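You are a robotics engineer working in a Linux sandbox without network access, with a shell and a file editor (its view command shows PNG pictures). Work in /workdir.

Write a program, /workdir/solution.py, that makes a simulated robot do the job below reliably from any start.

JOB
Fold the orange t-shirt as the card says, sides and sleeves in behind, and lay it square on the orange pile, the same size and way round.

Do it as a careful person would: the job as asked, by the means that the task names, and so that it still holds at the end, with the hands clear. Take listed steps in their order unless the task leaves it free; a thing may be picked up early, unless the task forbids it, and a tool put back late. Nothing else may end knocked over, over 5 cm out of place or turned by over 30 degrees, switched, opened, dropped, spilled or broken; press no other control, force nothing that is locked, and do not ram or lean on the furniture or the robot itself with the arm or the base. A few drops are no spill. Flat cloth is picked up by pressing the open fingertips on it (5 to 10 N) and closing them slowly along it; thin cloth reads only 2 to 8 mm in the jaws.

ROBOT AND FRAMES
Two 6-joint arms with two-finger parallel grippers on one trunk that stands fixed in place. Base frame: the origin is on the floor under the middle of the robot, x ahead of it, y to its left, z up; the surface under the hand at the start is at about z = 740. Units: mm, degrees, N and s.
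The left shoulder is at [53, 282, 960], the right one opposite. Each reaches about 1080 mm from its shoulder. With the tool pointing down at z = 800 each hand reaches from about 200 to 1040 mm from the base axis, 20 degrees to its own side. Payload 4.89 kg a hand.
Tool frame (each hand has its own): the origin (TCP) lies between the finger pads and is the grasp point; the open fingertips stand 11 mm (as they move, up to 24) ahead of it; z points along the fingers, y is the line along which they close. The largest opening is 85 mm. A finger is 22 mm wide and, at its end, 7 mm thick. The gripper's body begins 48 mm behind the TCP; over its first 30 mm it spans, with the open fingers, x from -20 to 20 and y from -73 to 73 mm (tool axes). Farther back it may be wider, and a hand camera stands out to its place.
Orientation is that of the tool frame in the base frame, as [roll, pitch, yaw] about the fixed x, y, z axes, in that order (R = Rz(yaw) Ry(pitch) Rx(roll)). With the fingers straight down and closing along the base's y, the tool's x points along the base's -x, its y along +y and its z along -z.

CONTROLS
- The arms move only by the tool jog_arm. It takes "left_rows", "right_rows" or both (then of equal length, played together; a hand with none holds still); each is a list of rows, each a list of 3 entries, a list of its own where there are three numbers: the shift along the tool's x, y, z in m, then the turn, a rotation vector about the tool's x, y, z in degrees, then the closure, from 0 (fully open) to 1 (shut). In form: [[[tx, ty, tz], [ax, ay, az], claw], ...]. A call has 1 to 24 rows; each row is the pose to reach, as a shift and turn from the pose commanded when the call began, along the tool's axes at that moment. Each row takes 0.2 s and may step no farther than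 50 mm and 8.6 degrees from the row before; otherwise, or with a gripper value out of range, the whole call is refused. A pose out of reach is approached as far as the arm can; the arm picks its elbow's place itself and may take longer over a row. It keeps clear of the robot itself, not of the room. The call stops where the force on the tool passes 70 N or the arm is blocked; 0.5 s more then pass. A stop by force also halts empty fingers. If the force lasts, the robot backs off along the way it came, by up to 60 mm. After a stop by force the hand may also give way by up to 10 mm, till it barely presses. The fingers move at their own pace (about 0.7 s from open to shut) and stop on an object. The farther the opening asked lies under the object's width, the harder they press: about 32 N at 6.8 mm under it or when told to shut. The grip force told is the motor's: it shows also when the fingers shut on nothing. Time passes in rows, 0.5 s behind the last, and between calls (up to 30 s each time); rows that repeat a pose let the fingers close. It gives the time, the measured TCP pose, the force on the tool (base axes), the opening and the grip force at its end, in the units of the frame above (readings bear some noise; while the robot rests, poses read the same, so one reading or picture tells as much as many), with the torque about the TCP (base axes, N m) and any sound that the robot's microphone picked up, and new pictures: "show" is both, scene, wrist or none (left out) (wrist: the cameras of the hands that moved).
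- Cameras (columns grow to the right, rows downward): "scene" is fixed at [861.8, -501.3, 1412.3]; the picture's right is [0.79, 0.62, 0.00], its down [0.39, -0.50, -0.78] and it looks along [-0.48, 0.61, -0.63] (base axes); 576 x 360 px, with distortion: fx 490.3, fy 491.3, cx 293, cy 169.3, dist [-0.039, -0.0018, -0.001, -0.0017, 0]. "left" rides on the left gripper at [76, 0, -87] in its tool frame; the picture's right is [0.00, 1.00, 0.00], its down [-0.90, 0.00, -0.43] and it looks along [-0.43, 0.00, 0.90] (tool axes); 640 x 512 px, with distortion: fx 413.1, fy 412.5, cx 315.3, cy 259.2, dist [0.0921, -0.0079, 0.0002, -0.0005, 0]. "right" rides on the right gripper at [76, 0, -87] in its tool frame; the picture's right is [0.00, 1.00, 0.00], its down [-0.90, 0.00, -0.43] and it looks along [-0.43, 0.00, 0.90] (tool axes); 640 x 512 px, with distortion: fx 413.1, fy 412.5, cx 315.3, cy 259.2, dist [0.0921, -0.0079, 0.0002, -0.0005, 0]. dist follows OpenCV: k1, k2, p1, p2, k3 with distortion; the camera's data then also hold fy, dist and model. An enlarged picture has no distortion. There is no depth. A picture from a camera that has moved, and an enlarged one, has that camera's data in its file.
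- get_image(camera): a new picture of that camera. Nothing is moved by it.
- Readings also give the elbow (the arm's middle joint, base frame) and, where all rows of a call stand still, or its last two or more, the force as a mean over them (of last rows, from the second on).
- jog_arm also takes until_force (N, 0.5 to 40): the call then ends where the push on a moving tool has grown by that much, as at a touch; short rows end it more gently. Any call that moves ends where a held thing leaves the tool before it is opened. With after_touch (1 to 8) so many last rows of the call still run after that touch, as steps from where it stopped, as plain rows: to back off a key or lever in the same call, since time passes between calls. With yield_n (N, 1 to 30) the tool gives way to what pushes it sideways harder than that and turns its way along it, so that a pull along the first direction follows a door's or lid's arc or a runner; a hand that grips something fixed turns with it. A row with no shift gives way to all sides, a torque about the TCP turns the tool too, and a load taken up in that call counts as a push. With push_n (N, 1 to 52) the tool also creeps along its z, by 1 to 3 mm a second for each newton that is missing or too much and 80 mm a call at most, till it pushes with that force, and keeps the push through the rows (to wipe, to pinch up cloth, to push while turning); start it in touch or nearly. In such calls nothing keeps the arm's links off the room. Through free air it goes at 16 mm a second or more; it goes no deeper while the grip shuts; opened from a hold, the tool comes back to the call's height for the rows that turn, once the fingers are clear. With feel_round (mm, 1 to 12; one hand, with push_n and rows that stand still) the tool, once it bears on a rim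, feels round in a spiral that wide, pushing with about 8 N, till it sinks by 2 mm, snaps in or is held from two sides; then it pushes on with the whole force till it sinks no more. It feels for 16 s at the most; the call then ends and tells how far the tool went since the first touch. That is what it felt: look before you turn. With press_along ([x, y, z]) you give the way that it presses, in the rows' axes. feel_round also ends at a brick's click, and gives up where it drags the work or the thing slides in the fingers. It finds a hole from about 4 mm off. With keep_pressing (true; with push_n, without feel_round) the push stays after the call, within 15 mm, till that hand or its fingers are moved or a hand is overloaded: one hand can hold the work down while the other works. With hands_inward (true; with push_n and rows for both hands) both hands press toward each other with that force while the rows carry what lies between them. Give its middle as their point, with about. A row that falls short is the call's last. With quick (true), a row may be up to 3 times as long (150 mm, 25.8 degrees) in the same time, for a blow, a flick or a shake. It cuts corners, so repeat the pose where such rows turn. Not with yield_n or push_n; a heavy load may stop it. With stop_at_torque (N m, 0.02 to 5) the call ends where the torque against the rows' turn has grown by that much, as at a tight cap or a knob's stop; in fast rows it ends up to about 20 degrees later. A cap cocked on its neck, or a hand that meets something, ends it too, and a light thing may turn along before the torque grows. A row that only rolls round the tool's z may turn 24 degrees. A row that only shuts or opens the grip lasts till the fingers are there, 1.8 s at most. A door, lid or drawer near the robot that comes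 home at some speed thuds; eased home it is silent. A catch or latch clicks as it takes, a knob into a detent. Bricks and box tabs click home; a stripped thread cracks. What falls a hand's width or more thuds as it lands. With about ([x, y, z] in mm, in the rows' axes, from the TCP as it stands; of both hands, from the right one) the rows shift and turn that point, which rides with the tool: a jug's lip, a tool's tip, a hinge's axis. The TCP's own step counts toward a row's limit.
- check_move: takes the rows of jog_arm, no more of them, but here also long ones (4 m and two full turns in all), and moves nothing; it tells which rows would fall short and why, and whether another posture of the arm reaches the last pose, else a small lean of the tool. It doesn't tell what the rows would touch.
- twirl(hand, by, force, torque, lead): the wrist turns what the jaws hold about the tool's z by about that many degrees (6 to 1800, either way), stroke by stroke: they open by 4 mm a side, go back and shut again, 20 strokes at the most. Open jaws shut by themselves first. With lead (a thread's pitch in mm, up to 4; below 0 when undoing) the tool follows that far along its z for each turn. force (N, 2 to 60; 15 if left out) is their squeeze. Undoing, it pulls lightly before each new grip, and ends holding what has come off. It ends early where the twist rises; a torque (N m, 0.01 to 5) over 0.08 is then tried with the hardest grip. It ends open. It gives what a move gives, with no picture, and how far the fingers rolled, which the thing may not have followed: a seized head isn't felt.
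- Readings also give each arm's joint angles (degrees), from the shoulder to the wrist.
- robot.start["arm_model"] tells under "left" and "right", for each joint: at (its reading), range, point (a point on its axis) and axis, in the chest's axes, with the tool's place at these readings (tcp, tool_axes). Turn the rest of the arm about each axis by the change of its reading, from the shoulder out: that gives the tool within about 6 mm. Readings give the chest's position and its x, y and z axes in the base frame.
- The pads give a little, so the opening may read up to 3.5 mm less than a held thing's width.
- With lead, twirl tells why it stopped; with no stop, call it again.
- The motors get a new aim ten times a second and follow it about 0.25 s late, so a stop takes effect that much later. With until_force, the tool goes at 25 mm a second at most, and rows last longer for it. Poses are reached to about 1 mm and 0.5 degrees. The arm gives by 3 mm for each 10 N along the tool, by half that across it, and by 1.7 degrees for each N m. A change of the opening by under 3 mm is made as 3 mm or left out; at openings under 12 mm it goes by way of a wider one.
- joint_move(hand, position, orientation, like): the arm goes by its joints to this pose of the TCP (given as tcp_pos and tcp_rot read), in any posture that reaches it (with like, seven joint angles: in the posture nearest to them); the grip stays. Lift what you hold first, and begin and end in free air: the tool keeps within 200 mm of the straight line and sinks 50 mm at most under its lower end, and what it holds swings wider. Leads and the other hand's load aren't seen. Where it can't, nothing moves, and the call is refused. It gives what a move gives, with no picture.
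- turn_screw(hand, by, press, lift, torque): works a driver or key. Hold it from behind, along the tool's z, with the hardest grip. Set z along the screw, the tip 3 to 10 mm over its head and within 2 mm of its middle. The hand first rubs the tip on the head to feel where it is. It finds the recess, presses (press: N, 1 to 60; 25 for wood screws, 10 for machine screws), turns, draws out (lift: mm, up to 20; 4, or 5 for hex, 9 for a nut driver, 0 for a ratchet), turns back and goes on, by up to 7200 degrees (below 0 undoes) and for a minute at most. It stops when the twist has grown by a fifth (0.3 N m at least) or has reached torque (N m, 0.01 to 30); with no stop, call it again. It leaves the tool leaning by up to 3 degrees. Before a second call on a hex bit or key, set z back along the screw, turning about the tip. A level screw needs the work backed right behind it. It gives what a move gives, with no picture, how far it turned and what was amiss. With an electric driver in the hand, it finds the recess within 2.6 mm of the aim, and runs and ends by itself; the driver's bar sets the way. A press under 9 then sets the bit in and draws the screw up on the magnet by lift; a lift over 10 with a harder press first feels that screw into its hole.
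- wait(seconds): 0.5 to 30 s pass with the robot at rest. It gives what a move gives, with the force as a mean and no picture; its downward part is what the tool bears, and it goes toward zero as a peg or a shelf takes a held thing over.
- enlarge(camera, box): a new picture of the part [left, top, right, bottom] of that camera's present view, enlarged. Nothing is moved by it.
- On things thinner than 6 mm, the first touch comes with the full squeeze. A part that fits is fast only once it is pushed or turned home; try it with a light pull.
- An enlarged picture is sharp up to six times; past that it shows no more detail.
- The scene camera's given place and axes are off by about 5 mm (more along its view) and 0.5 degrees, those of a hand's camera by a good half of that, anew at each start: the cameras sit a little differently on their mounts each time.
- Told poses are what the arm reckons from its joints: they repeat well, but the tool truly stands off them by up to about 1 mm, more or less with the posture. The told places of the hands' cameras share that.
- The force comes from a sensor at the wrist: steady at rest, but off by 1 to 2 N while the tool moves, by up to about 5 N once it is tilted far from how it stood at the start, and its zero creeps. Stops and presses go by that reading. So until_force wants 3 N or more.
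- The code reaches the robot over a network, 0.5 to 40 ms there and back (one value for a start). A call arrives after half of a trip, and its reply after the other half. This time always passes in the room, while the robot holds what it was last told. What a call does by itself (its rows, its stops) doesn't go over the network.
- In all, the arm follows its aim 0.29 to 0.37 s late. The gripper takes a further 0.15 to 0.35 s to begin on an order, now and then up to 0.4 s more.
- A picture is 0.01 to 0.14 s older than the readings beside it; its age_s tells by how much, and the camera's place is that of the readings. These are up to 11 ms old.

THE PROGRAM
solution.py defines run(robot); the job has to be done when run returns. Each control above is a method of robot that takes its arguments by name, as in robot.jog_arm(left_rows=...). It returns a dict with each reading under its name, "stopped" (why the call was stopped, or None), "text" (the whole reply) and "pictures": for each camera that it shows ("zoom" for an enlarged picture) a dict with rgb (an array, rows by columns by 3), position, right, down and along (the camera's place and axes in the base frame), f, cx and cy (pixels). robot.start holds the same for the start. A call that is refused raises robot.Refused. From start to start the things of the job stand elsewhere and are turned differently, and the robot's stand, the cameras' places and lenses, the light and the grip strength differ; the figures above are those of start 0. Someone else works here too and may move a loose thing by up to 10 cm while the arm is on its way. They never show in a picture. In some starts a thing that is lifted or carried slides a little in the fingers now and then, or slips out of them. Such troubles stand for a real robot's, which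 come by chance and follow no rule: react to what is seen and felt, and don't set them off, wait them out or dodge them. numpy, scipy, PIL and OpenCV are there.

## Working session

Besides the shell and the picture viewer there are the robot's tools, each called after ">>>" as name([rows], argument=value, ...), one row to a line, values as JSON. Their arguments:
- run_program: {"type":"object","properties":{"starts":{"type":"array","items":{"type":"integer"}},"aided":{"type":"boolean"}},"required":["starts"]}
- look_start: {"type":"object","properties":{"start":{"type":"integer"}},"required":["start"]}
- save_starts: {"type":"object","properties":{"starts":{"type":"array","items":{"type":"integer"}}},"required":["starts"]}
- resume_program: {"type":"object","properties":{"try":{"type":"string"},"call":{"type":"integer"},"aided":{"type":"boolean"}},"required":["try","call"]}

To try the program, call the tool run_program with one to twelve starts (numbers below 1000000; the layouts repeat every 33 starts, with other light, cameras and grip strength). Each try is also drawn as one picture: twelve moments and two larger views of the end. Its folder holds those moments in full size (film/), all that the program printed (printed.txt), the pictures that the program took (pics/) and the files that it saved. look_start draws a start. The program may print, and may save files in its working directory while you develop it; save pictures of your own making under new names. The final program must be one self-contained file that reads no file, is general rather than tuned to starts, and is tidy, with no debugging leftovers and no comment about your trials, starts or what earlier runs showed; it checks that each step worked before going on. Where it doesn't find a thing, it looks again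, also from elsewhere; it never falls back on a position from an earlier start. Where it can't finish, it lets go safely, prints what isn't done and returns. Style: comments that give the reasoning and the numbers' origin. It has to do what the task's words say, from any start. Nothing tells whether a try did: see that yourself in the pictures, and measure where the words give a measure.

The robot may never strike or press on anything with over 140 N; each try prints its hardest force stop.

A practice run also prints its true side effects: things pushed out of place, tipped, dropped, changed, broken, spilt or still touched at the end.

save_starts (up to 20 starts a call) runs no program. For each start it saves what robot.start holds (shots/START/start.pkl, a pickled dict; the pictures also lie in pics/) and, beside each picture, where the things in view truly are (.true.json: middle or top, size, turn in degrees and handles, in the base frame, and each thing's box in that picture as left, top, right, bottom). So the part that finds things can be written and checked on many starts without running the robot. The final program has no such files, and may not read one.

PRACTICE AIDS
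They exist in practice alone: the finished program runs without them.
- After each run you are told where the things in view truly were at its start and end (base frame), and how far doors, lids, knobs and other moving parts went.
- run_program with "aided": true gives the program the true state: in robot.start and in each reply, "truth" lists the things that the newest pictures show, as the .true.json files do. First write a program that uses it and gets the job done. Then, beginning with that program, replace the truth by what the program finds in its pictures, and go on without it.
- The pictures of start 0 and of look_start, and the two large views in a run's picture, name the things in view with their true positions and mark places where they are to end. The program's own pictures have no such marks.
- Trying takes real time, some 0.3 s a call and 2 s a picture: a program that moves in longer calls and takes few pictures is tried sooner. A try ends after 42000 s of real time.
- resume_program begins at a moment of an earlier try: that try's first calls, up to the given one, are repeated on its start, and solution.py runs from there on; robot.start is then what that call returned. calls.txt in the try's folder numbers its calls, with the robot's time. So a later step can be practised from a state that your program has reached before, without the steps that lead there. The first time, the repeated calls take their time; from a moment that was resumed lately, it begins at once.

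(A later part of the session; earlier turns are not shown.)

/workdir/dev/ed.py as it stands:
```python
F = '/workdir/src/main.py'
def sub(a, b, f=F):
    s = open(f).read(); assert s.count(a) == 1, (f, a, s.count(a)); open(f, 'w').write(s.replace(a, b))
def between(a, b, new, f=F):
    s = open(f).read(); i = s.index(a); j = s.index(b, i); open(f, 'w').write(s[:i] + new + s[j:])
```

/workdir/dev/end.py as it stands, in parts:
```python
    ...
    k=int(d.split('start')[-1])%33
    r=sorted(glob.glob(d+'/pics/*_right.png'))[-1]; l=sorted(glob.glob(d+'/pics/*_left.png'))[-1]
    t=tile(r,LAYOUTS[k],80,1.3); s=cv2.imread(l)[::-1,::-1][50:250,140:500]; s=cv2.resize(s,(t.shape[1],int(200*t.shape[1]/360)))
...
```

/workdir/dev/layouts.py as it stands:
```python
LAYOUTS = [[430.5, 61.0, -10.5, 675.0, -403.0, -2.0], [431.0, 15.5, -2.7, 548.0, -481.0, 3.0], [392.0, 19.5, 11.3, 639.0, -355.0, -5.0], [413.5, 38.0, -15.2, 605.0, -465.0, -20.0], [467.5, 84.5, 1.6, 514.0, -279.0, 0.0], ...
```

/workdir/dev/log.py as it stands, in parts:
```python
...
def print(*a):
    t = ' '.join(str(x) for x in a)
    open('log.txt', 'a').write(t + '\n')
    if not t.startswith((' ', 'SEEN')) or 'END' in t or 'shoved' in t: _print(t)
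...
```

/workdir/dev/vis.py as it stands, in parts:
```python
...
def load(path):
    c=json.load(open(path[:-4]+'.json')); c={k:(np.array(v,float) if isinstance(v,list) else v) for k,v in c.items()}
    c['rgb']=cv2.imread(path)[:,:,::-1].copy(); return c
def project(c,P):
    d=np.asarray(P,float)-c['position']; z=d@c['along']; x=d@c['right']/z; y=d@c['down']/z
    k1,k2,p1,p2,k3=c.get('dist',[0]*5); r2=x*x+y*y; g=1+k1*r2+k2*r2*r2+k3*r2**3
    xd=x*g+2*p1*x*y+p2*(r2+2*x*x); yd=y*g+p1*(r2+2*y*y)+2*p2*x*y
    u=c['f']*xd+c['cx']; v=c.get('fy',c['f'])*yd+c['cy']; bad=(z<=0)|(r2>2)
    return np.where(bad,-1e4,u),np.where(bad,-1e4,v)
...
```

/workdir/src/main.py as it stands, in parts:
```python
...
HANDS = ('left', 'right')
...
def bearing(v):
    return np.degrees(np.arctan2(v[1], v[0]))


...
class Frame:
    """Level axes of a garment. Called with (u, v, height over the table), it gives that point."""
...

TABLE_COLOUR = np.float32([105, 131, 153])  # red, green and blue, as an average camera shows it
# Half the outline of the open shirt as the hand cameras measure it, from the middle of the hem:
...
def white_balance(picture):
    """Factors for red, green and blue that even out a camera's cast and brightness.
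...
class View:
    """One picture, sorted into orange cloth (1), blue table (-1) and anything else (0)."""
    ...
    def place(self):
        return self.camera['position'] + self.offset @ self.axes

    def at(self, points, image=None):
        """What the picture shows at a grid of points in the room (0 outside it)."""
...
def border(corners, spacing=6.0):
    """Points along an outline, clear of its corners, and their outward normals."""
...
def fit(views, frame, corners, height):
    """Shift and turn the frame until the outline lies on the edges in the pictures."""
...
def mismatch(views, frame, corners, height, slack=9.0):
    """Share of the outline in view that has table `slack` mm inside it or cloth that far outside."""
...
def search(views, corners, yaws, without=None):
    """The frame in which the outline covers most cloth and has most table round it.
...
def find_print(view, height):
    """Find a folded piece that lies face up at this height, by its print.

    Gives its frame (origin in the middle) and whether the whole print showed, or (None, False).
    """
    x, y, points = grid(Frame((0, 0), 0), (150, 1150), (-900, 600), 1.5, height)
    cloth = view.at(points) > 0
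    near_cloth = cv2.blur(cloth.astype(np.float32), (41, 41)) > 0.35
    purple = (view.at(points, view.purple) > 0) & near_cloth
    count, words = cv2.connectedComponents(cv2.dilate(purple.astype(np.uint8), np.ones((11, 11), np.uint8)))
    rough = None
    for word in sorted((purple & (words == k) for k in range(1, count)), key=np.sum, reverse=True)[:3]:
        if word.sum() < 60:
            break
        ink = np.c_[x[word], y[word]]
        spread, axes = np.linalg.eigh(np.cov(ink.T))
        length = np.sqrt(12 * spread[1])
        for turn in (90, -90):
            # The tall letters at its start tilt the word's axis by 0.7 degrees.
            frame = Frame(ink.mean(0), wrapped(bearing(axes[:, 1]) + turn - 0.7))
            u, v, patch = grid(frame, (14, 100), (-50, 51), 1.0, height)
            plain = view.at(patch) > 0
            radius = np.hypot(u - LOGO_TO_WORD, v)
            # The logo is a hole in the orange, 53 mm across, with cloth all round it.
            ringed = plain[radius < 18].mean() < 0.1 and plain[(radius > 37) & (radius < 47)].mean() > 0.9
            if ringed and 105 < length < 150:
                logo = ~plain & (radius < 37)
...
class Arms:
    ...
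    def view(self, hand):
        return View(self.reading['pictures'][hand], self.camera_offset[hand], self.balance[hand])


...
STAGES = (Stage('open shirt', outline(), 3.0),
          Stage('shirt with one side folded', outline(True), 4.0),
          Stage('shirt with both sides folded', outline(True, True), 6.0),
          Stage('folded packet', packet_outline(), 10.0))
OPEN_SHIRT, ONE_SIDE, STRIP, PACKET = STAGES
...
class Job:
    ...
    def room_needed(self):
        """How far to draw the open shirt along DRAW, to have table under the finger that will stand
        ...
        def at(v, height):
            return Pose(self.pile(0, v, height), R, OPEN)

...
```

```bash
cd /workdir && PYTHONPATH=dev python3 - <<'E'
from ed import *
sub("[105, 131, 153]","[96, 121, 143]")
E
cat > dev/cast4.py <<'E'
import sys,glob,os; sys.path.insert(0,'/workdir/dev')
from vis import *
from layouts import LAYOUTS
from multiprocessing import Pool
cv2.setNumThreads(1)
OLD={}; exec(open('dev/main_082.bak').read(),OLD)
NEW={}; exec(open('src/main.py').read(),NEW)
def one(d):
    out=[]; n=int(d.split('start')[-1]); L=LAYOUTS[n%33]
    worst=(0,''); fing=(0,0,'')
    for h in ('left','right'):
        g=NEW['white_balance'](load(f'{d}/pics/000_{h}.png'))
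        for f in sorted(glob.glob(f'{d}/pics/*_{h}.png'))[1:]:
            c=load(f); a=OLD['View'](c,np.zeros(3)); b=NEW['View'](c,np.zeros(3),g)
            worst=max(worst,((a.kind!=b.kind).mean(),f[-13:]))
    fs=sorted(glob.glob(f'{d}/pics/*_right.png')); s=load(fs[0]); res=[]
    for f,z in ((fs[5],60),(fs[-1],85)):
        c=load(f); a,wa=OLD['find_print'](OLD['View'](c,np.zeros(3)),z); r='old %d'%wa
        for cast in ((1,1,1),(.75,1,1.2),(1.3,1,.8),(.85,1.1,.85),(1.15,.9,1.15),(.55,.55,.55),(1.4,1.4,1.4)):
            k=lambda c:dict(c,rgb=np.clip(c['rgb']*np.array(cast),0,255).astype('u1'))
            b,wb=NEW['find_print'](NEW['View'](k(c),np.zeros(3),NEW['white_balance'](k(s))),z)
            if not wa and wb: a,wa=b,wb
            r+=' %s'%('%.1f/%.1f'%(np.linalg.norm(a.origin-b.origin),abs(a.yaw-b.yaw)) if wb and wa else 'MISS')
        res.append(r)
    return '%d diff %.3f %s | %s'%(n,*worst,' | '.join(res))
with Pool(4) as p:
    for r in p.imap(one,sorted(glob.glob('runs/061*')+glob.glob('runs/074*')+glob.glob('runs/082*'))): print(r)
E
python3 dev/cast4.py
```

```text
1007 diff 0.004 /017_left.png | old 1 0.1/0.0 0.1/0.1 0.1/0.0 0.1/0.0 0.1/0.0 0.0/0.0 0.1/0.0 | old 1 0.0/0.0 0.0/0.0 0.0/0.0 0.0/0.0 0.0/0.0 0.1/0.0 0.0/0.0
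10070 diff 0.023 /023_left.png | old 1 0.0/0.1 0.1/0.1 0.0/0.1 0.1/0.1 0.1/0.1 0.1/0.1 0.1/0.1 | old 1 0.1/0.0 0.1/0.0 0.0/0.0 0.0/0.0 0.1/0.0 0.1/0.0 0.1/0.0
11087 diff 0.071 001_right.png | old 1 0.1/0.0 0.1/0.0 0.1/0.0 0.1/0.0 0.1/0.0 0.1/0.1 0.2/0.0 | old 1 0.1/0.0 0.0/0.0 0.1/0.1 0.1/0.0 0.1/0.0 0.1/0.0 0.1/0.0
12084 diff 0.046 003_right.png | old 1 0.1/0.1 0.2/0.0 0.1/0.1 0.1/0.0 0.1/0.1 0.1/0.0 0.2/0.1 | old 1 0.1/0.1 0.1/0.1 0.1/0.1 0.1/0.1 0.1/0.1 0.1/0.1 0.1/0.1
2014 diff 0.011 078_right.png | old 1 0.1/0.0 0.1/0.0 0.1/0.0 0.1/0.1 0.2/0.0 0.1/0.1 0.2/0.0 | old 1 0.1/0.0 0.0/0.0 0.1/0.0 0.1/0.0 0.0/0.0 0.0/0.0 0.1/0.1
3021 diff 0.029 /001_left.png | old 1 0.0/0.0 0.1/0.0 0.0/0.0 0.1/0.0 0.0/0.0 0.0/0.0 0.0/0.0 | old 1 0.0/0.0 0.1/0.0 0.1/0.0 0.0/0.0 0.1/0.0 0.1/0.0 0.0/0.0
4028 diff 0.011 /050_left.png | old 1 0.0/0.0 0.0/0.0 0.1/0.0 0.0/0.0 0.0/0.0 0.0/0.1 0.0/0.0 | old 1 0.0/0.0 0.0/0.0 0.0/0.0 0.0/0.0 0.0/0.0 0.0/0.0 0.0/0.0
5035 diff 0.020 015_right.png | old 1 0.1/0.1 0.1/0.0 0.1/0.1 0.1/0.1 0.1/0.1 0.1/0.1 0.1/0.0 | old 1 0.0/0.1 0.1/0.0 0.1/0.0 0.0/0.1 0.0/0.1 0.0/0.0 0.1/0.0
6042 diff 0.012 044_right.png | old 1 0.0/0.0 0.0/0.0 1.6/3.9 0.1/0.0 0.0/0.0 0.0/0.1 0.1/0.0 | old 1 0.1/0.0 0.1/0.0 0.0/0.0 0.0/0.0 0.0/0.0 0.0/0.0 0.0/0.0
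7049 diff 0.023 050_right.png | old 1 0.1/0.0 0.1/0.0 0.0/0.0 0.1/0.0 0.1/0.0 0.0/0.0 0.1/0.0 | old 1 0.0/0.0 0.0/0.0 0.1/0.0 0.1/0.0 0.1/0.0 0.0/0.0 0.0/0.0
8056 diff 0.010 /045_left.png | old 1 0.1/0.0 0.1/0.0 0.2/0.0 0.1/0.0 0.1/0.0 0.2/0.1 0.1/0.0 | old 1 0.0/0.0 0.1/0.0 0.0/0.1 0.1/0.0 0.0/0.0 0.1/0.0 0.1/0.0
9063 diff 0.178 /051_left.png | old 1 0.0/0.0 0.2/0.0 0.1/0.0 0.0/0.1 0.1/0.0 0.0/0.1 0.1/0.1 | old 1 0.1/0.1 0.0/0.2 0.1/0.1 0.1/0.0 0.1/0.1 0.1/0.1 0.1/0.1
16507 diff 0.006 031_right.png | old 1 0.0/0.0 0.0/0.0 0.1/0.0 0.1/0.0 0.1/0.0 0.1/0.0 0.1/0.0 | old 1 0.1/0.0 0.0/0.0 0.0/0.0 0.1/0.0 0.1/0.0 0.0/0.0 0.0/0.0
16509 diff 0.011 /059_left.png | old 1 0.1/0.0 0.1/0.0 0.1/0.0 0.1/0.0 0.1/0.0 0.1/0.0 0.1/0.0 | old 1 0.0/0.0 0.1/0.1 0.1/0.1 0.1/0.0 0.1/0.1 0.1/0.1 0.1/0.0
16510 diff 0.055 023_right.png | old 1 0.1/0.0 0.1/0.0 0.2/0.1 0.1/0.1 0.2/0.1 0.1/0.0 0.1/0.1 | old 1 0.1/0.1 0.0/0.0 0.0/0.0 0.1/0.0 0.1/0.0 0.1/0.0 0.1/0.0
16511 diff 0.030 /004_left.png | old 1 0.1/0.0 0.0/0.0 0.1/0.0 0.1/0.0 0.1/0.1 0.1/0.1 0.1/0.0 | old 1 0.1/0.0 0.1/0.1 0.2/0.1 0.1/0.0 0.1/0.1 0.1/0.1 0.2/0.1
16512 diff 0.013 050_right.png | old 1 0.1/0.0 0.1/0.0 0.1/0.0 0.1/0.0 0.1/0.0 0.1/0.0 0.1/0.0 | old 1 0.0/0.1 0.0/0.0 0.0/0.1 0.0/0.1 0.1/0.1 0.1/0.1 0.1/0.1
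16514 diff 0.009 007_right.png | old 1 0.1/0.0 0.1/0.0 0.1/0.0 0.1/0.0 0.1/0.1 0.1/0.0 0.1/0.0 | old 1 0.0/0.0 0.1/0.0 0.1/0.1 0.1/0.0 0.1/0.0 0.0/0.0 0.3/0.0
16515 diff 0.013 /034_left.png | old 1 0.1/0.0 0.0/0.0 0.0/0.0 0.1/0.0 0.1/0.0 0.0/0.0 0.0/0.0 | old 0 MISS MISS MISS MISS MISS MISS MISS
16522 diff 0.020 023_right.png | old 1 0.0/0.1 0.1/0.1 0.1/0.0 0.0/0.1 0.0/0.1 0.0/0.1 0.1/0.0 | old 1 0.0/0.0 0.1/0.0 0.1/0.0 0.0/0.0 0.0/0.0 0.1/0.0 0.0/0.0
16524 diff 0.013 045_right.png | old 1 0.0/0.0 0.0/0.0 0.0/0.0 0.0/0.0 0.0/0.0 0.1/0.0 0.0/0.0 | old 1 0.0/0.1 0.0/0.1 0.1/0.0 0.0/0.1 0.0/0.0 0.1/0.1 0.1/0.0
16526 diff 0.082 023_right.png | old 1 0.2/0.0 0.2/0.0 0.2/0.0 0.2/0.0 0.2/0.0 0.2/0.0 0.2/0.0 | old 1 0.1/0.0 0.1/0.0 0.1/0.0 0.1/0.0 0.1/0.0 0.1/0.0 0.1/0.0
16527 diff 0.049 /001_left.png | old 1 0.1/0.0 0.1/0.0 0.1/0.0 0.1/0.0 0.1/0.0 0.1/0.0 0.1/0.0 | old 1 0.1/0.1 0.1/0.0 0.1/0.0 0.1/0.0 0.1/0.0 0.1/0.0 0.1/0.0
19800 diff 0.196 /050_left.png | old 1 0.2/0.1 0.1/0.0 0.2/0.1 0.2/0.1 0.3/0.1 0.2/0.1 0.2/0.1 | old 1 0.2/0.1 0.0/0.0 0.1/0.1 0.2/0.1 0.2/0.1 0.2/0.1 0.2/0.1
19808 diff 0.014 /052_left.png | old 1 0.1/0.0 0.0/0.0 0.0/0.0 0.1/0.0 0.0/0.0 0.1/0.0 0.1/0.0 | old 1 0.0/0.1 0.1/0.0 0.0/0.0 0.0/0.1 0.0/0.0 0.0/0.0 0.1/0.1
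19813 diff 0.027 007_right.png | old 1 0.1/0.0 0.1/0.0 0.2/0.0 0.1/0.0 0.3/0.0 0.2/0.0 0.2/0.0 | old 1 0.2/0.1 0.1/0.0 0.2/0.1 0.1/0.0 0.2/0.1 0.2/0.1 0.2/0.0
19815 diff 0.008 007_right.png | old 1 0.1/0.1 0.1/0.1 0.0/0.0 0.1/0.1 0.1/0.1 0.0/0.1 0.1/0.1 | old 1 0.0/0.0 0.0/0.0 0.0/0.0 0.0/0.0 0.0/0.0 0.0/0.0 0.1/0.0
19816 diff 0.011 006_right.png | old 1 0.1/0.0 0.1/0.0 0.1/0.1 0.0/0.0 0.1/0.0 0.1/0.0 0.0/0.0 | old 1 0.1/0.1 0.1/0.1 0.0/0.1 0.0/0.1 0.1/0.1 0.1/0.1 0.1/0.1
19817 diff 0.022 /043_left.png | old 1 0.1/0.0 0.0/0.1 0.1/0.3 0.0/0.0 0.0/0.0 0.0/0.1 0.0/0.1 | old 1 0.0/0.1 0.0/0.1 0.1/0.1 0.0/0.1 0.0/0.0 0.0/0.1 0.0/0.1
19823 diff 0.023 004_right.png | old 1 0.0/0.2 0.1/0.2 0.3/0.1 0.1/0.2 0.1/0.2 0.1/0.1 0.0/0.2 | old 1 0.1/0.1 0.1/0.1 0.1/0.0 0.1/0.1 0.1/0.2 0.1/0.1 0.9/0.1
19825 diff 0.432 007_right.png | old 0 0.0/0.0 0.1/0.0 0.1/0.0 0.0/0.0 0.1/0.0 0.1/0.0 0.1/0.0 | old 0 0.0/0.0 0.1/0.0 0.1/0.0 0.0/0.0 0.1/0.0 0.1/0.0 0.1/0.1
19828 diff 0.042 003_right.png | old 1 0.2/0.2 0.1/0.1 0.3/0.2 0.2/0.2 0.2/0.1 0.2/0.2 0.2/0.1 | old 1 0.2/0.1 0.1/0.0 0.2/0.1 0.2/0.1 0.2/0.1 0.2/0.0 0.2/0.1
19829 diff 0.030 /004_left.png | old 1 0.1/0.1 0.1/0.1 0.1/0.1 0.1/0.1 0.1/0.1 0.1/0.1 0.1/0.1 | old 1 0.1/0.1 0.0/0.1 0.1/0.1 0.1/0.1 0.1/0.0 0.1/0.0 0.1/0.0
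19830 diff 0.097 050_right.png | old 1 0.2/0.0 0.2/0.0 0.2/0.0 0.2/0.0 0.2/0.0 0.2/0.1 0.2/0.0 | old 1 0.1/0.0 0.0/0.0 0.0/0.0 0.1/0.0 0.1/0.0 0.1/0.1 0.0/0.0
19831 diff 0.194 /050_left.png | old 1 0.2/0.0 0.2/0.1 0.3/0.0 0.3/0.0 0.3/0.0 0.3/0.0 0.3/0.0 | old 1 0.2/0.6 0.1/0.2 0.0/0.0 3.7/8.9 3.7/8.9 0.0/0.0 0.0/0.0
```

```bash
cd /workdir && cat > dev/cast5.py <<'E'
import sys,glob,os; sys.path.insert(0,'/workdir/dev')
from vis import *
OLD={}; exec(open('dev/main_082.bak').read(),OLD)
NEW={}; exec(open('src/main.py').read(),NEW)
def paint(v):
    o=np.zeros(v.kind.shape+(3,),'u1'); o[v.kind>0]=(0,140,255); o[v.kind<0]=(150,80,0); o[v.purple>0]=(255,255,255); return o
T=[]
for n,h,i,cast in ((19831,'right',-1,(.85,1.1,.85)),(6042,'right',5,(1.3,1,.8)),(19800,'left','050',(1,1,1)),(19825,'right','007',(1,1,1))):
    d=sorted(glob.glob(f'runs/0[68][12]*start{n}'))[0]; fs=sorted(glob.glob(f'{d}/pics/*_{h}.png')); s=load(fs[0]); c=load(fs[i] if isinstance(i,int) else f'{d}/pics/{i}_{h}.png')
    k=lambda c:dict(c,rgb=np.clip(c['rgb']*np.array(cast),0,255).astype('u1'))
    T.append(np.hstack([c['rgb'][:,:,::-1],paint(OLD['View'](c,np.zeros(3))),paint(NEW['View'](k(c),np.zeros(3),NEW['white_balance'](k(s))))]))
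cv2.imwrite('dev/v.png',cv2.resize(np.vstack(T),None,fx=.75,fy=.75,interpolation=cv2.INTER_AREA))
E
python3 dev/cast5.py
```

```text
(no output)
```

View /workdir/dev/v.png

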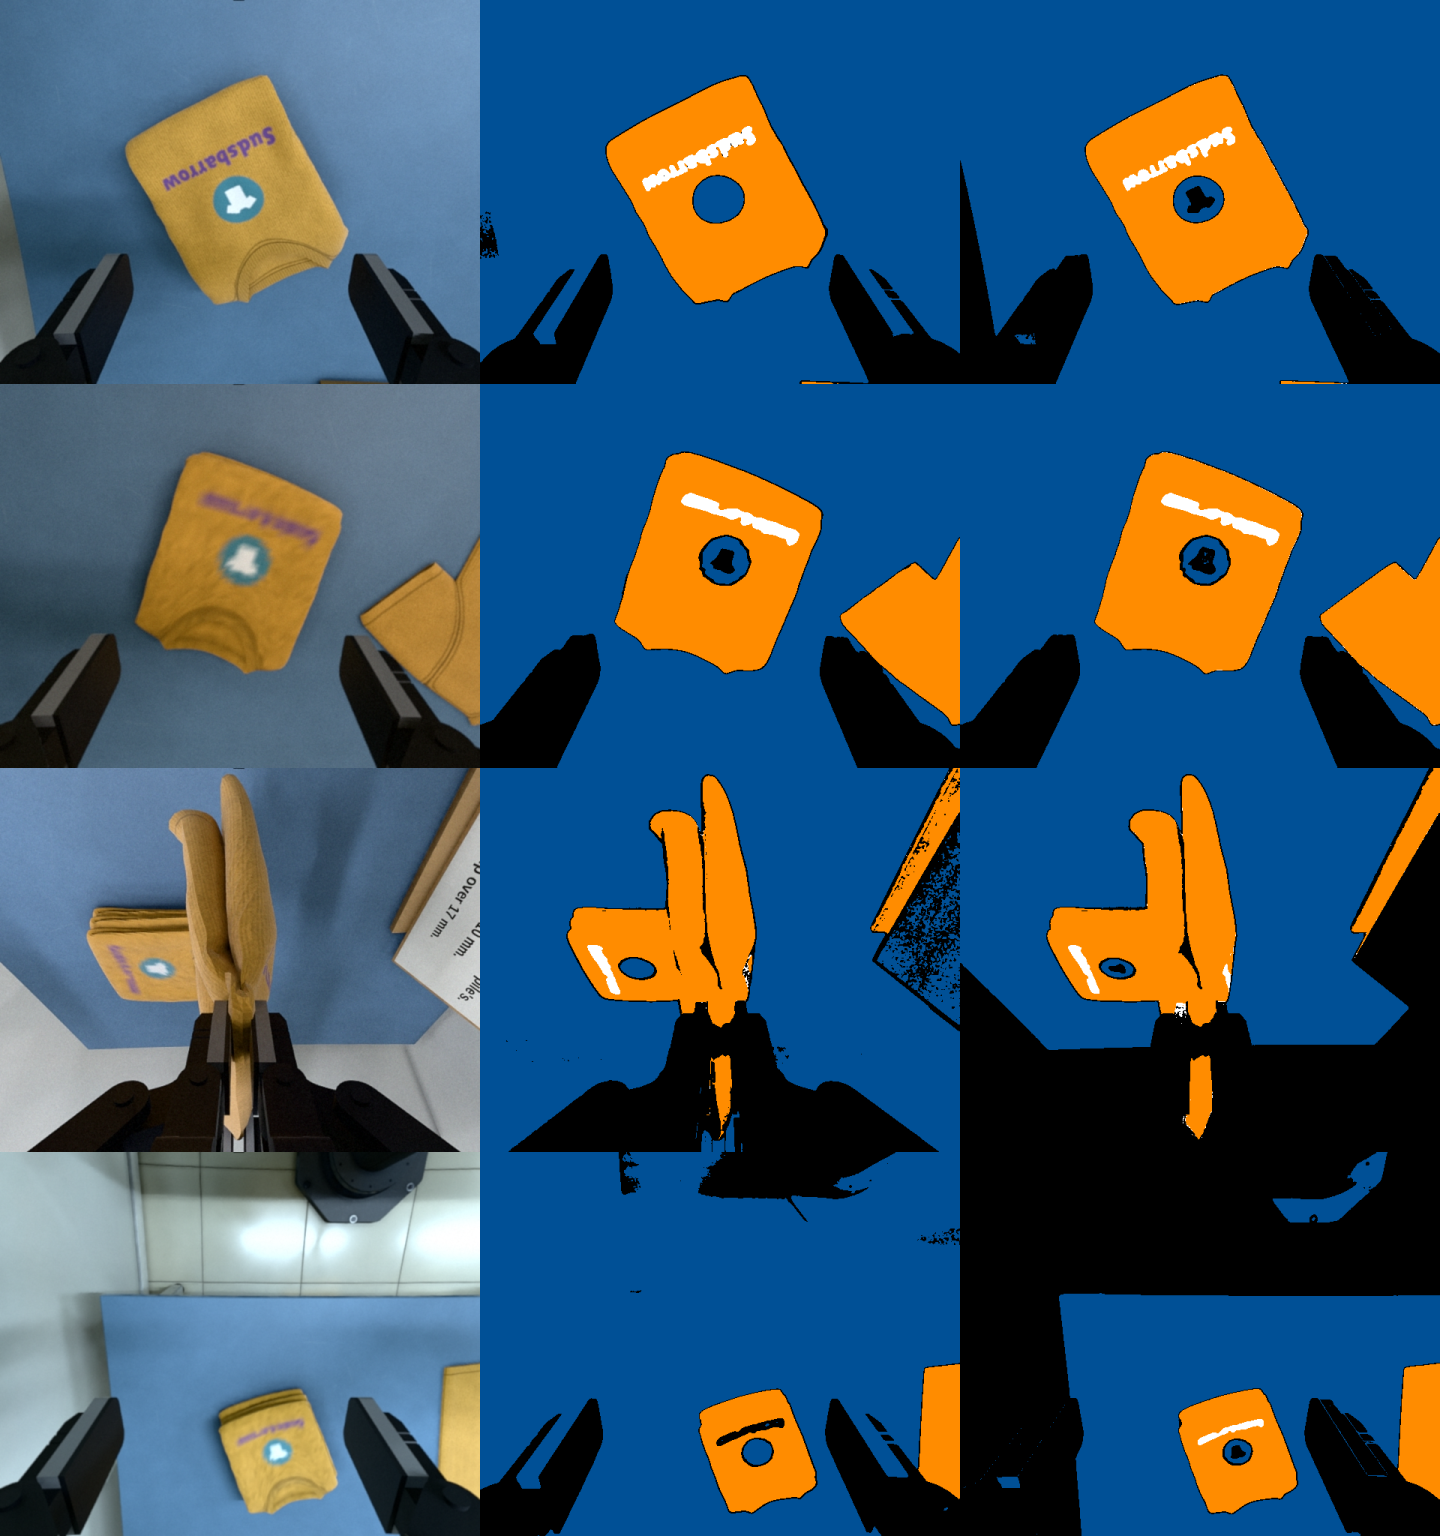

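```bash
cd /workdir && cat > dev/cast6.py <<'E'
import sys,glob,os; sys.path.insert(0,'/workdir/dev')
from vis import *
src=open('src/main.py').read().replace("        for turn in (90, -90):\n","        print('  word',word.sum(),ink.mean(0).round(1),np.sqrt(12*spread).round(1),round(bearing(axes[:,1]),1),ink.min(0),ink.max(0)); M.append(word)\n        for turn in (90, -90):\n")
M=[]; exec(src)
for n,h,i,casts in ((19831,'right',-1,((1,1,1),(.85,1.1,.85),(1.15,.9,1.15))),(6042,'right',5,((1,1,1),(1.3,1,.8)))):
  for cast in casts:
    d=sorted(glob.glob(f'runs/0[68][12]*start{n}'))[0]; fs=sorted(glob.glob(f'{d}/pics/*_{h}.png')); s=load(fs[0]); c=load(fs[i])
    k=lambda c:dict(c,rgb=np.clip(c['rgb']*np.array(cast),0,255).astype('u1'))
    f,w=find_print(View(k(c),np.zeros(3),white_balance(k(s))),85 if i<0 else 60); print(n,cast,f.origin.round(1),round(f.yaw,1),w)
E
python3 dev/cast6.py
```

```text
  word 669 [ 556.8 -428.2] [ 16.4 131.2] 115.8 [ 513. -489.] [ 591.  -340.5]
19831 (1, 1, 1) [ 624.7 -402.5  740. ] 25.1 True
  word 680 [ 558.1 -425.5] [ 54.5 138.3] 107.5 [ 513. -489.] [ 655.5 -291. ]
19831 (0.85, 1.1, 0.85) [ 625.5 -405.9  740. ] 16.8 True
  word 684 [ 558.  -425.5] [ 54.4 138.1] 107.6 [ 513. -489.] [ 655.5 -291. ]
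19831 (1.15, 0.9, 1.15) [ 625.5 -405.9  740. ] 16.9 True
  word 654 [ 539.9 -437.3] [ 12.9 130.2] 70.4 [ 514.5 -501. ] [ 567. -381.]
6042 (1, 1, 1) [ 605.1 -468.2  740. ] -20.3 True
  word 657 [ 541.5 -436.4] [ 35.1 135. ] 66.6 [ 514.5 -501. ] [ 667.5 -363. ]
6042 (1.3, 1, 0.8) [ 604.3 -469.5  740. ] -24.1 True
```

```bash
cd /workdir && PYTHONPATH=dev python3 - <<'E'
from ed import *
sub("""    purple = (view.at(points, view.purple) > 0) & near_cloth
""","""    purple = view.at(points, view.purple)
    # Letters fill half of the 10 mm round them. Specks along the cloth's edge, which would tilt the
    # word's axis, fill a seventh at the most.
    purple = (purple > 0) & (cv2.blur(purple, (7, 7)) > 0.3) & near_cloth
""")
E
cat > dev/cast7.py <<'E'
import sys,glob,os; sys.path.insert(0,'/workdir/dev')
from vis import *
from layouts import LAYOUTS
from multiprocessing import Pool
cv2.setNumThreads(1)
OLD={}; exec(open('dev/main_082.bak').read(),OLD)
NEW={}; exec(open('src/main.py').read(),NEW)
def one(d):
    n=int(d.split('start')[-1]); L=LAYOUTS[n%33]; rng=np.random.default_rng(n)
    fs=sorted(glob.glob(f'{d}/pics/*_right.png')); s=load(fs[0]); res=[]
    for f,z in ((fs[5],60),(fs[-1],85)):
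        c=load(f); a,wa=OLD['find_print'](OLD['View'](c,np.zeros(3)),z)
        b0,wb=NEW['find_print'](NEW['View'](c,np.zeros(3),NEW['white_balance'](s)),z)
        if not wb: res.append('none'); continue
        r='vs old %.1f/%+.1f'%(np.linalg.norm(a.origin-b0.origin),b0.yaw-a.yaw) if wa else 'no old'
        if z==60: r+=' true %.1f/%+.1f'%(np.linalg.norm(b0.origin[:2]-L[3:5]),b0.yaw-L[5])
        e=[];miss=[]
        for t in range(14):
            cast=np.exp(rng.uniform(-.2,.2,3))*rng.uniform(.55,1.3); bl=rng.uniform(0.01,1.5); no=rng.uniform(0,7); sh=rng.uniform(0,1.5)*(t%2)
            def k(c):
                im=c['rgb'].astype('f4'); im=im+sh*(im-cv2.GaussianBlur(im,(0,0),1.2)) if sh else cv2.GaussianBlur(im,(0,0),bl)
                return dict(c,rgb=np.clip(im*cast+rng.normal(0,no,im.shape),0,255).astype('u1'))
            b,wb=NEW['find_print'](NEW['View'](k(c),np.zeros(3),NEW['white_balance'](k(s))),z)
            if wb: e.append((np.linalg.norm(b0.origin-b.origin),abs(b0.yaw-b.yaw)))
            else: miss.append((cast.round(2).tolist(),round(bl,1),round(no,1),round(sh,1)))
        res.append(r+' stress %.1f/%.1f'%tuple(np.max(e,0))+(' MISS %s'%miss if miss else ''))
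    return '%d %s'%(n,' | '.join(res))
with Pool(4) as p:
    for r in p.imap(one,sorted(glob.glob('runs/061*')+glob.glob('runs/074*')+glob.glob('runs/082*'))): print(r)
E
python3 dev/cast7.py
```

```text
1007 vs old 0.1/+0.0 true 1.7/+0.4 stress 0.1/0.2 | vs old 0.0/+0.1 stress 0.1/0.2
10070 vs old 0.0/-0.1 true 5.3/-1.0 stress 0.2/0.3 | vs old 0.1/-0.0 stress 0.1/0.1
11087 vs old 0.1/-0.0 true 0.7/-0.2 stress 0.2/0.1 | vs old 0.1/-0.0 stress 0.1/0.1
12084 vs old 0.1/-0.1 true 2.3/-0.6 stress 0.2/0.1 | vs old 0.2/+0.2 stress 0.1/0.1
2014 vs old 0.1/-0.0 true 2.8/-0.6 stress 0.3/0.2 | vs old 0.0/+0.1 stress 0.1/0.1
3021 vs old 0.0/-0.0 true 4.7/-0.9 stress 0.1/0.2 | vs old 0.1/+0.0 stress 0.1/0.1
4028 vs old 0.0/+0.0 true 3.1/+0.4 stress 0.1/0.1 | vs old 0.1/+0.1 stress 0.1/0.1
5035 vs old 0.1/-0.1 true 2.7/+0.2 stress 0.2/0.2 | vs old 0.1/+0.1 stress 0.1/0.1
6042 vs old 0.0/-0.0 true 3.2/-0.3 stress 0.1/0.1 | vs old 0.1/+0.0 stress 0.1/0.1
7049 vs old 0.1/+0.0 true 2.7/+0.1 stress 0.2/0.2 | vs old 0.1/+0.0 stress 0.1/0.1
8056 vs old 0.1/+0.0 true 0.5/-0.3 stress 0.2/0.2 | vs old 0.1/+0.0 stress 0.2/0.1
9063 vs old 0.0/-0.0 true 3.4/+0.0 stress 0.1/0.1 | vs old 0.1/+0.1 stress 0.1/0.1
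16507 vs old 0.0/-0.0 true 3.5/-0.5 stress 0.3/0.2 | vs old 0.0/+0.0 stress 0.1/0.1
16509 vs old 0.1/+0.0 true 1.9/+0.1 stress 0.1/0.1 | vs old 0.0/+0.1 stress 0.1/0.1
16510 vs old 0.1/-0.0 true 2.7/-0.2 stress 0.2/0.1 | vs old 0.1/+0.1 stress 0.1/0.2
16511 vs old 0.1/-0.0 true 4.4/-0.0 stress 0.1/0.1 | vs old 0.1/+0.0 stress 0.4/0.1
16512 vs old 0.1/-0.0 true 2.8/-0.6 stress 0.1/0.1 | vs old 0.1/-0.1 stress 0.2/0.1
16514 vs old 0.1/-0.0 true 3.0/+0.1 stress 0.1/0.1 | vs old 0.0/+0.0 stress 0.2/0.1
16515 vs old 0.1/+0.0 true 4.2/+0.2 stress 0.2/0.1 | none
16522 vs old 0.0/+0.1 true 3.9/-0.3 stress 0.1/0.2 | vs old 0.0/-0.0 stress 0.1/0.1
16524 vs old 0.0/-0.0 true 1.2/-0.3 stress 0.1/0.1 | vs old 0.1/-0.0 stress 0.1/0.1
16526 vs old 0.2/+0.0 true 1.6/-0.8 stress 0.1/0.1 | vs old 0.1/+0.0 stress 0.1/0.1
16527 vs old 0.1/-0.0 true 1.5/-0.4 stress 0.2/0.1 | vs old 0.1/-0.1 stress 0.2/0.2
19800 vs old 0.2/+0.1 true 3.1/-0.7 stress 0.2/0.2 | vs old 0.2/-0.1 stress 0.1/0.1
19808 vs old 0.1/-0.0 true 5.2/-0.1 stress 0.2/0.1 | vs old 0.1/+0.1 stress 0.1/0.2
19813 vs old 0.1/+0.0 true 2.7/-0.1 stress 0.2/0.1 | vs old 0.2/-0.1 stress 0.1/0.1
19815 vs old 0.1/+0.1 true 5.7/+0.3 stress 0.1/0.2 | vs old 0.0/+0.1 stress 0.1/0.1
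19816 vs old 0.1/+0.0 true 0.8/-0.1 stress 0.1/0.2 | vs old 0.0/-0.1 stress 0.1/0.1
19817 vs old 0.1/-0.1 true 3.4/-0.1 stress 0.1/0.1 | vs old 0.1/+0.1 stress 0.1/0.1
19823 vs old 0.0/+0.2 true 3.1/-0.4 stress 0.2/0.2 | vs old 0.1/-0.1 stress 0.3/0.4
19825 no old true 3.6/-0.3 stress 0.2/0.1 | no old stress 0.1/0.2
19828 vs old 0.2/+0.2 true 1.6/-0.0 stress 0.2/0.2 | vs old 0.2/+0.1 stress 0.2/0.1
19829 vs old 0.1/-0.1 true 1.5/-0.4 stress 0.1/0.2 | vs old 0.0/+0.0 stress 0.1/0.1
19830 vs old 0.2/+0.0 true 0.8/-0.2 stress 0.1/0.1 | vs old 0.0/-0.0 stress 0.1/0.1
19831 vs old 0.2/+0.0 true 4.3/-0.0 stress 0.1/0.1 | vs old 0.0/-0.0 stress 0.2/0.1
```

```bash
cd /workdir && cat > dev/cast8.py <<'E'
import sys,glob,os,types; sys.path.insert(0,'/workdir/dev')
from vis import *
from layouts import LAYOUTS
from multiprocessing import Pool
cv2.setNumThreads(1)
OLD={}; exec(open('dev/main_082.bak').read(),OLD)
exec(open('src/main.py').read())
def one(d):
    n=int(d.split('start')[-1]); L=LAYOUTS[n%33]; rng=np.random.default_rng(n); pile=Frame(L[3:5],L[5]); S=Frame(L[:2],L[2]); O=np.zeros(3)
    g={h:white_balance(load(f'{d}/pics/000_{h}.png')) for h in HANDS}
    ids=sorted({os.path.basename(f)[:3] for f in glob.glob(d+'/pics/*_left.png')})
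    ids=[i for i in ids if os.path.exists(f'{d}/pics/{i}_right.png')]
    r='%d'%n
    cs=[load(f'{d}/pics/{ids[4]}_{h}.png') for h in HANDS]
    vn=[View(c,O,g[h]) for c,h in zip(cs,HANDS)]; vo=[OLD['View'](c,O) for c in cs]
    r+=' room old %g new %g'%tuple(Job.room_needed(types.SimpleNamespace(shirt=fit(v,S,OPEN_SHIRT.corners,3.),views=v,pile=pile)) for v in (vo,vn))
    errs=[]; st=[]
    for i in ids[1:-2]:
        cs=[load(f'{d}/pics/{i}_{h}.png') for h in HANDS]
        for c,h in zip(cs,HANDS):
            f,w=find_print(View(c,O,g[h]),60)
            if w: errs.append((round(np.linalg.norm(f.origin-pile.origin),1),round(abs(f.yaw-pile.yaw),1),i+h[0]))
        if min(c['position'][2] for c in cs)>1190 and int(i)>=int(ids[4]) and len(st)<4:
            def k(h):
                cast=np.exp(rng.uniform(-.2,.2,3))*rng.uniform(.55,1.2); bl=rng.uniform(0.01,1.3); no=rng.uniform(0,6)
                return lambda c:dict(c,rgb=np.clip(cv2.GaussianBlur(c['rgb'].astype('f4'),(0,0),bl)*cast+rng.normal(0,no,c['rgb'].shape),0,255).astype('u1'))
            ks={h:k(h) for h in HANDS}
            sets=([OLD['View'](c,O) for c in cs],[View(c,O,g[h]) for c,h in zip(cs,HANDS)],[View(ks[h](c),O,white_balance(ks[h](load(f'{d}/pics/000_{h}.png')))) for c,h in zip(cs,HANDS)])
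            def rec(v,s):
                f=fit(v,search(v,s.corners,S.yaw+np.arange(-24,25,6),pile),s.corners,s.height); return mismatch(v,f,s.corners,s.height),f
            s=min(STAGES,key=lambda s:rec(sets[0],s)[0]); a,b,c=(rec(v,s) for v in sets)
            st.append('S%d %.2f/%.2f/%.2f d%.1f/%.1f'%([x.name for x in STAGES].index(s.name),a[0],b[0],c[0],np.linalg.norm(a[1].origin-b[1].origin),np.linalg.norm(c[1].origin-b[1].origin)))
    return r+' pile n=%d worst %.1f/%.1f '%(len(errs),max(e[0] for e in errs),max(e[1] for e in errs))+' '.join(st)
with Pool(4) as p:
    for r in p.imap(one,sorted(glob.glob('runs/061*')+glob.glob('runs/074*')+glob.glob('runs/082*'))): print(r,flush=True)
E
python3 dev/cast8.py
```

```text
1007 room old 0 new 0 pile n=4 worst 7.6/0.9 S0 0.00/0.00/0.00 d0.0/0.1 S1 0.00/0.00/0.00 d0.1/0.0 S2 0.00/0.00/0.00 d0.1/0.1 S3 0.00/0.00/0.00 d0.1/0.0
10070 room old 0 new 0 pile n=7 worst 128.1/2.8 S0 0.00/0.00/0.00 d0.0/0.0 S1 0.00/0.00/0.00 d0.0/0.0 S2 0.00/0.00/0.00 d0.1/0.0 S3 0.00/0.00/0.00 d0.2/0.1
11087 room old 65 new 65 pile n=10 worst 104.0/3.2 S0 0.00/0.02/0.02 d0.1/0.1 S0 0.02/0.03/0.03 d0.2/0.0 S1 0.00/0.00/0.00 d0.1/0.1 S2 0.00/0.00/0.00 d0.2/0.2
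12084 room old 0 new 0 pile n=7 worst 50.6/2.1 S0 0.02/0.00/0.00 d0.1/0.0 S1 0.00/0.00/0.00 d0.2/0.1 S2 0.00/0.00/0.00 d0.5/0.1 S3 0.00/0.00/0.00 d0.7/0.2
2014 room old 0 new 0 pile n=4 worst 3.7/0.6 S0 0.01/0.01/0.01 d0.1/0.1 S1 0.00/0.00/0.00 d0.1/0.2 S2 0.00/0.00/0.00 d0.1/0.3 S3 0.00/0.00/0.00 d0.3/0.2
3021 room old 0 new 0 pile n=4 worst 6.3/0.9 S0 0.01/0.00/0.00 d0.1/0.0 S1 0.00/0.00/0.00 d0.1/0.1 S2 0.00/0.00/0.00 d0.3/0.2 S3 0.00/0.00/0.00 d0.7/0.2
4028 room old 0 new 0 pile n=7 worst 12.4/0.8 S0 0.00/0.00/0.00 d0.1/0.0 S1 0.00/0.00/0.00 d0.1/0.1 S2 0.00/0.00/0.00 d0.1/0.0 S3 0.00/0.00/0.00 d0.2/0.3
5035 room old 30 new 30 pile n=5 worst 11.0/0.8 S0 0.01/0.01/0.01 d0.1/0.0 S0 0.01/0.01/0.01 d0.1/0.0 S1 0.00/0.00/0.00 d0.0/0.1 S2 0.00/0.00/0.00 d0.1/0.1
6042 room old 0 new 0 pile n=5 worst 5.5/0.5 S0 0.00/0.00/0.00 d0.0/0.0 S1 0.00/0.00/0.00 d0.0/0.0 S2 0.00/0.00/0.00 d0.1/0.1 S3 0.00/0.00/0.00 d0.8/0.7
7049 room old 0 new 0 pile n=6 worst 10.9/0.8 S0 0.00/0.00/0.00 d0.1/0.0 S1 0.00/0.00/0.00 d0.1/0.1 S2 0.00/0.00/0.00 d0.1/0.1 S3 0.00/0.00/0.00 d0.5/0.4
8056 room old 0 new 0 pile n=6 worst 9.5/0.7 S0 0.00/0.00/0.00 d0.0/0.1 S1 0.00/0.00/0.00 d0.1/0.1 S2 0.00/0.00/0.00 d0.4/0.0 S3 0.00/0.00/0.00 d0.6/0.2
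9063 room old 0 new 0 pile n=6 worst 15.1/0.5 S0 0.02/0.01/0.01 d0.1/0.1 S1 0.05/0.01/0.00 d0.1/0.0 S2 0.01/0.01/0.01 d0.4/0.1 S3 0.03/0.03/0.03 d0.5/0.3
16507 room old 45 new 45 pile n=4 worst 9.3/0.6 S0 0.00/0.00/0.00 d0.0/0.0 S0 0.00/0.00/0.00 d0.0/0.0 S1 0.00/0.00/0.00 d0.0/0.0 S2 0.00/0.00/0.00 d0.0/0.1
16509 room old 0 new 0 pile n=5 worst 6.4/0.5 S0 0.00/0.00/0.00 d0.1/0.0 S1 0.00/0.00/0.00 d0.1/0.0 S2 0.00/0.00/0.00 d0.0/0.1 S3 0.00/0.00/0.00 d0.3/0.3
16510 room old 0 new 0 pile n=6 worst 3.4/0.2 S0 0.00/0.00/0.00 d0.1/0.0 S1 0.00/0.00/0.00 d0.4/0.1 S2 0.00/0.00/0.00 d0.1/0.0 S3 0.00/0.00/0.00 d1.3/0.6
16511 room old 0 new 0 pile n=4 worst 14.0/0.4 S0 0.01/0.00/0.01 d0.2/0.1 S1 0.00/0.00/0.00 d0.1/0.0 S2 0.00/0.00/0.00 d0.3/0.2 S1 0.00/0.00/0.00 d0.0/0.0
16512 room old 0 new 0 pile n=6 worst 8.4/0.9 S0 0.00/0.00/0.00 d0.0/0.1 S1 0.00/0.00/0.00 d0.1/0.0 S2 0.00/0.00/0.00 d0.1/0.2 S3 0.00/0.00/0.00 d0.2/0.1
16514 room old 0 new 0 pile n=5 worst 6.0/0.8 S0 0.00/0.00/0.00 d0.1/0.0 S1 0.00/0.00/0.00 d0.1/0.0 S2 0.00/0.00/0.00 d0.1/0.0 S3 0.00/0.00/0.00 d0.2/0.5
16515 room old 0 new 0 pile n=2 worst 4.2/0.2 S0 0.01/0.01/0.01 d0.1/0.0 S1 0.00/0.00/0.00 d0.1/0.2 S1 0.15/0.15/0.15 d0.2/0.1 S1 0.15/0.15/0.14 d0.3/0.1
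16522 room old 0 new 0 pile n=7 worst 36.6/2.5 S0 0.00/0.00/0.00 d0.1/0.0 S1 0.00/0.00/0.00 d0.1/0.0 S2 0.00/0.00/0.00 d0.1/0.3 S3 0.00/0.00/0.00 d0.5/0.1
16524 room old 0 new 0 pile n=4 worst 7.7/0.3 S0 0.00/0.00/0.00 d0.0/0.0 S1 0.00/0.00/0.00 d0.0/0.0 S2 0.00/0.00/0.00 d0.0/0.0 S3 0.00/0.00/0.00 d0.1/0.0
16526 room old 0 new 0 pile n=6 worst 6.5/1.0 S0 0.02/0.00/0.00 d0.2/0.0 S1 0.00/0.00/0.00 d0.4/0.1 S2 0.00/0.00/0.00 d0.9/0.0 S3 0.00/0.00/0.00 d0.8/0.0
16527 room old 0 new 0 pile n=7 worst 7.4/0.5 S0 0.00/0.00/0.00 d0.1/0.1 S1 0.00/0.00/0.00 d0.0/0.0 S2 0.00/0.00/0.00 d0.2/0.1 S3 0.00/0.00/0.00 d0.6/0.3
19800 room old 0 new 0 pile n=5 worst 7.5/0.8 S0 0.01/0.00/0.00 d0.2/0.0 S1 0.00/0.00/0.00 d0.3/0.1 S2 0.00/0.00/0.00 d0.5/0.2 S1 0.00/0.00/0.00 d0.0/0.0
19808 room old 0 new 0 pile n=5 worst 10.8/0.8 S0 0.00/0.00/0.00 d0.1/0.0 S1 0.00/0.00/0.00 d0.1/0.0 S2 0.00/0.00/0.00 d0.2/0.0 S3 0.00/0.00/0.00 d0.1/0.0
19813 room old 65 new 65 pile n=4 worst 7.2/0.4 S0 0.01/0.00/0.00 d0.1/0.0 S0 0.01/0.00/0.00 d0.2/0.1 S0 0.02/0.01/0.01 d0.0/0.1 S1 0.00/0.00/0.00 d0.2/0.0
19815 room old 0 new 0 pile n=4 worst 8.4/1.1 S0 0.00/0.00/0.00 d0.1/0.0 S1 0.00/0.00/0.00 d0.1/0.1 S2 0.00/0.00/0.00 d0.1/0.2 S1 0.00/0.00/0.00 d0.0/0.0
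19816 room old 25 new 25 pile n=5 worst 6.4/1.0 S0 0.00/0.00/0.00 d0.1/0.1 S0 0.02/0.02/0.02 d0.4/0.1 S1 0.00/0.00/0.00 d0.2/0.1 S2 0.00/0.00/0.00 d0.4/0.2
19817 room old 0 new 0 pile n=4 worst 4.9/0.8 S0 0.00/0.00/0.00 d0.0/0.1 S1 0.00/0.00/0.00 d0.1/0.0 S2 0.00/0.00/0.00 d0.3/0.1 S3 0.00/0.00/0.00 d0.2/0.0
19823 room old 0 new 0 pile n=4 worst 3.5/0.5 S0 0.00/0.00/0.00 d0.1/0.1 S1 0.00/0.00/0.00 d0.2/0.0 S2 0.00/0.00/0.00 d0.4/0.1 S3 0.00/0.00/0.00 d0.7/0.1
19825 room old 0 new 0 pile n=6 worst 5.6/0.9 S0 0.01/0.00/0.01 d0.6/0.1 S0 0.04/0.00/0.02 d0.4/0.1 S0 0.00/0.00/0.00 d0.6/0.3 S0 0.02/0.01/0.01 d0.4/0.0
19828 room old 0 new 0 pile n=4 worst 4.3/0.6 S0 0.01/0.00/0.00 d0.3/0.1 S1 0.00/0.00/0.00 d0.2/0.1 S2 0.00/0.00/0.00 d0.1/0.1 S1 0.00/0.00/0.00 d0.0/0.0
19829 room old 0 new 0 pile n=4 worst 8.4/0.5 S0 0.00/0.00/0.00 d0.0/0.1 S1 0.00/0.00/0.00 d0.5/0.0 S2 0.00/0.00/0.00 d0.4/0.1 S3 0.01/0.01/0.02 d0.3/0.5
19830 room old 0 new 0 pile n=5 worst 11.2/1.5 S0 0.02/0.00/0.00 d0.5/0.1 S1 0.00/0.00/0.00 d0.5/0.0 S2 0.00/0.00/0.00 d0.3/0.1 S3 0.00/0.00/0.00 d0.8/0.1
19831 room old 0 new 0 pile n=4 worst 8.6/0.7 S0 0.01/0.00/0.00 d0.2/0.1 S1 0.00/0.00/0.00 d0.4/0.1 S2 0.00/0.00/0.00 d0.9/0.5 S3 0.00/0.00/0.00 d0.8/0.2
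```

```bash
cd /workdir && cat > dev/cast9.py <<'E'
import sys,glob,os,types; sys.path.insert(0,'/workdir/dev')
from vis import *
from layouts import LAYOUTS
exec(open('src/main.py').read())
T=[]
for n in (16511,19800,19815):
    d=sorted(glob.glob(f'runs/0[78][24]*start{n}'))[0]; L=LAYOUTS[n%33]; pile=Frame(L[3:5],L[5]); S=Frame(L[:2],L[2]); O=np.zeros(3)
    g={h:white_balance(load(f'{d}/pics/000_{h}.png')) for h in HANDS}
    ids=sorted({os.path.basename(f)[:3] for f in glob.glob(d+'/pics/*_left.png')}); ids=[i for i in ids if os.path.exists(f'{d}/pics/{i}_right.png')]
    hi=[i for i in ids[4:] if min(load(f'{d}/pics/{i}_{h}.png')['position'][2] for h in HANDS)>1190]
    cs=[load(f'{d}/pics/{hi[3]}_{h}.png') for h in HANDS]; v=[View(c,O,g[h]) for c,h in zip(cs,HANDS)]; ims=[c['rgb'][:,:,::-1].copy() for c in cs]
    for s,col in zip(STAGES,((255,255,255),(0,0,255),(0,255,0),(255,0,255))):
        f=fit(v,search(v,s.corners,S.yaw+np.arange(-24,25,6),pile),s.corners,s.height); print(n,s.name,f.origin.round(),round(f.yaw),round(mismatch(v,f,s.corners,s.height),3))
        for c,im in zip(cs,ims):
            for x,y in zip(*project(c,f(*border(s.corners)[0].T,3))):
                if 0<x<640 and 0<y<512: cv2.circle(im,(int(x),int(y)),1,col,-1)
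    T.append(np.hstack(ims))
cv2.imwrite('dev/v.png',np.vstack(T))
E
python3 dev/cast9.py
```

```text
16511 open shirt [ 706. -540.  740.] -17 0.246
16511 shirt with one side folded [ 730. -459.  740.] -17 0.0
16511 shirt with both sides folded [467. 103. 740.] 8 0.632
16511 folded packet [614. 123. 740.] 8 0.017
19800 open shirt [ 35.  49. 740.] -16 0.094
19800 shirt with one side folded [ 579. -545.  740.] -16 0.0
19800 shirt with both sides folded [428.  67. 740.] -11 0.402
19800 folded packet [646.  24. 740.] -11 0.0
19815 open shirt [ 468. -718.  740.] 8 0.818
19815 shirt with one side folded [ 667. -538.  740.] -16 0.0
19815 shirt with both sides folded [417.  15. 740.] 10 0.629
19815 folded packet [575.  44. 740.] 10 0.004
```

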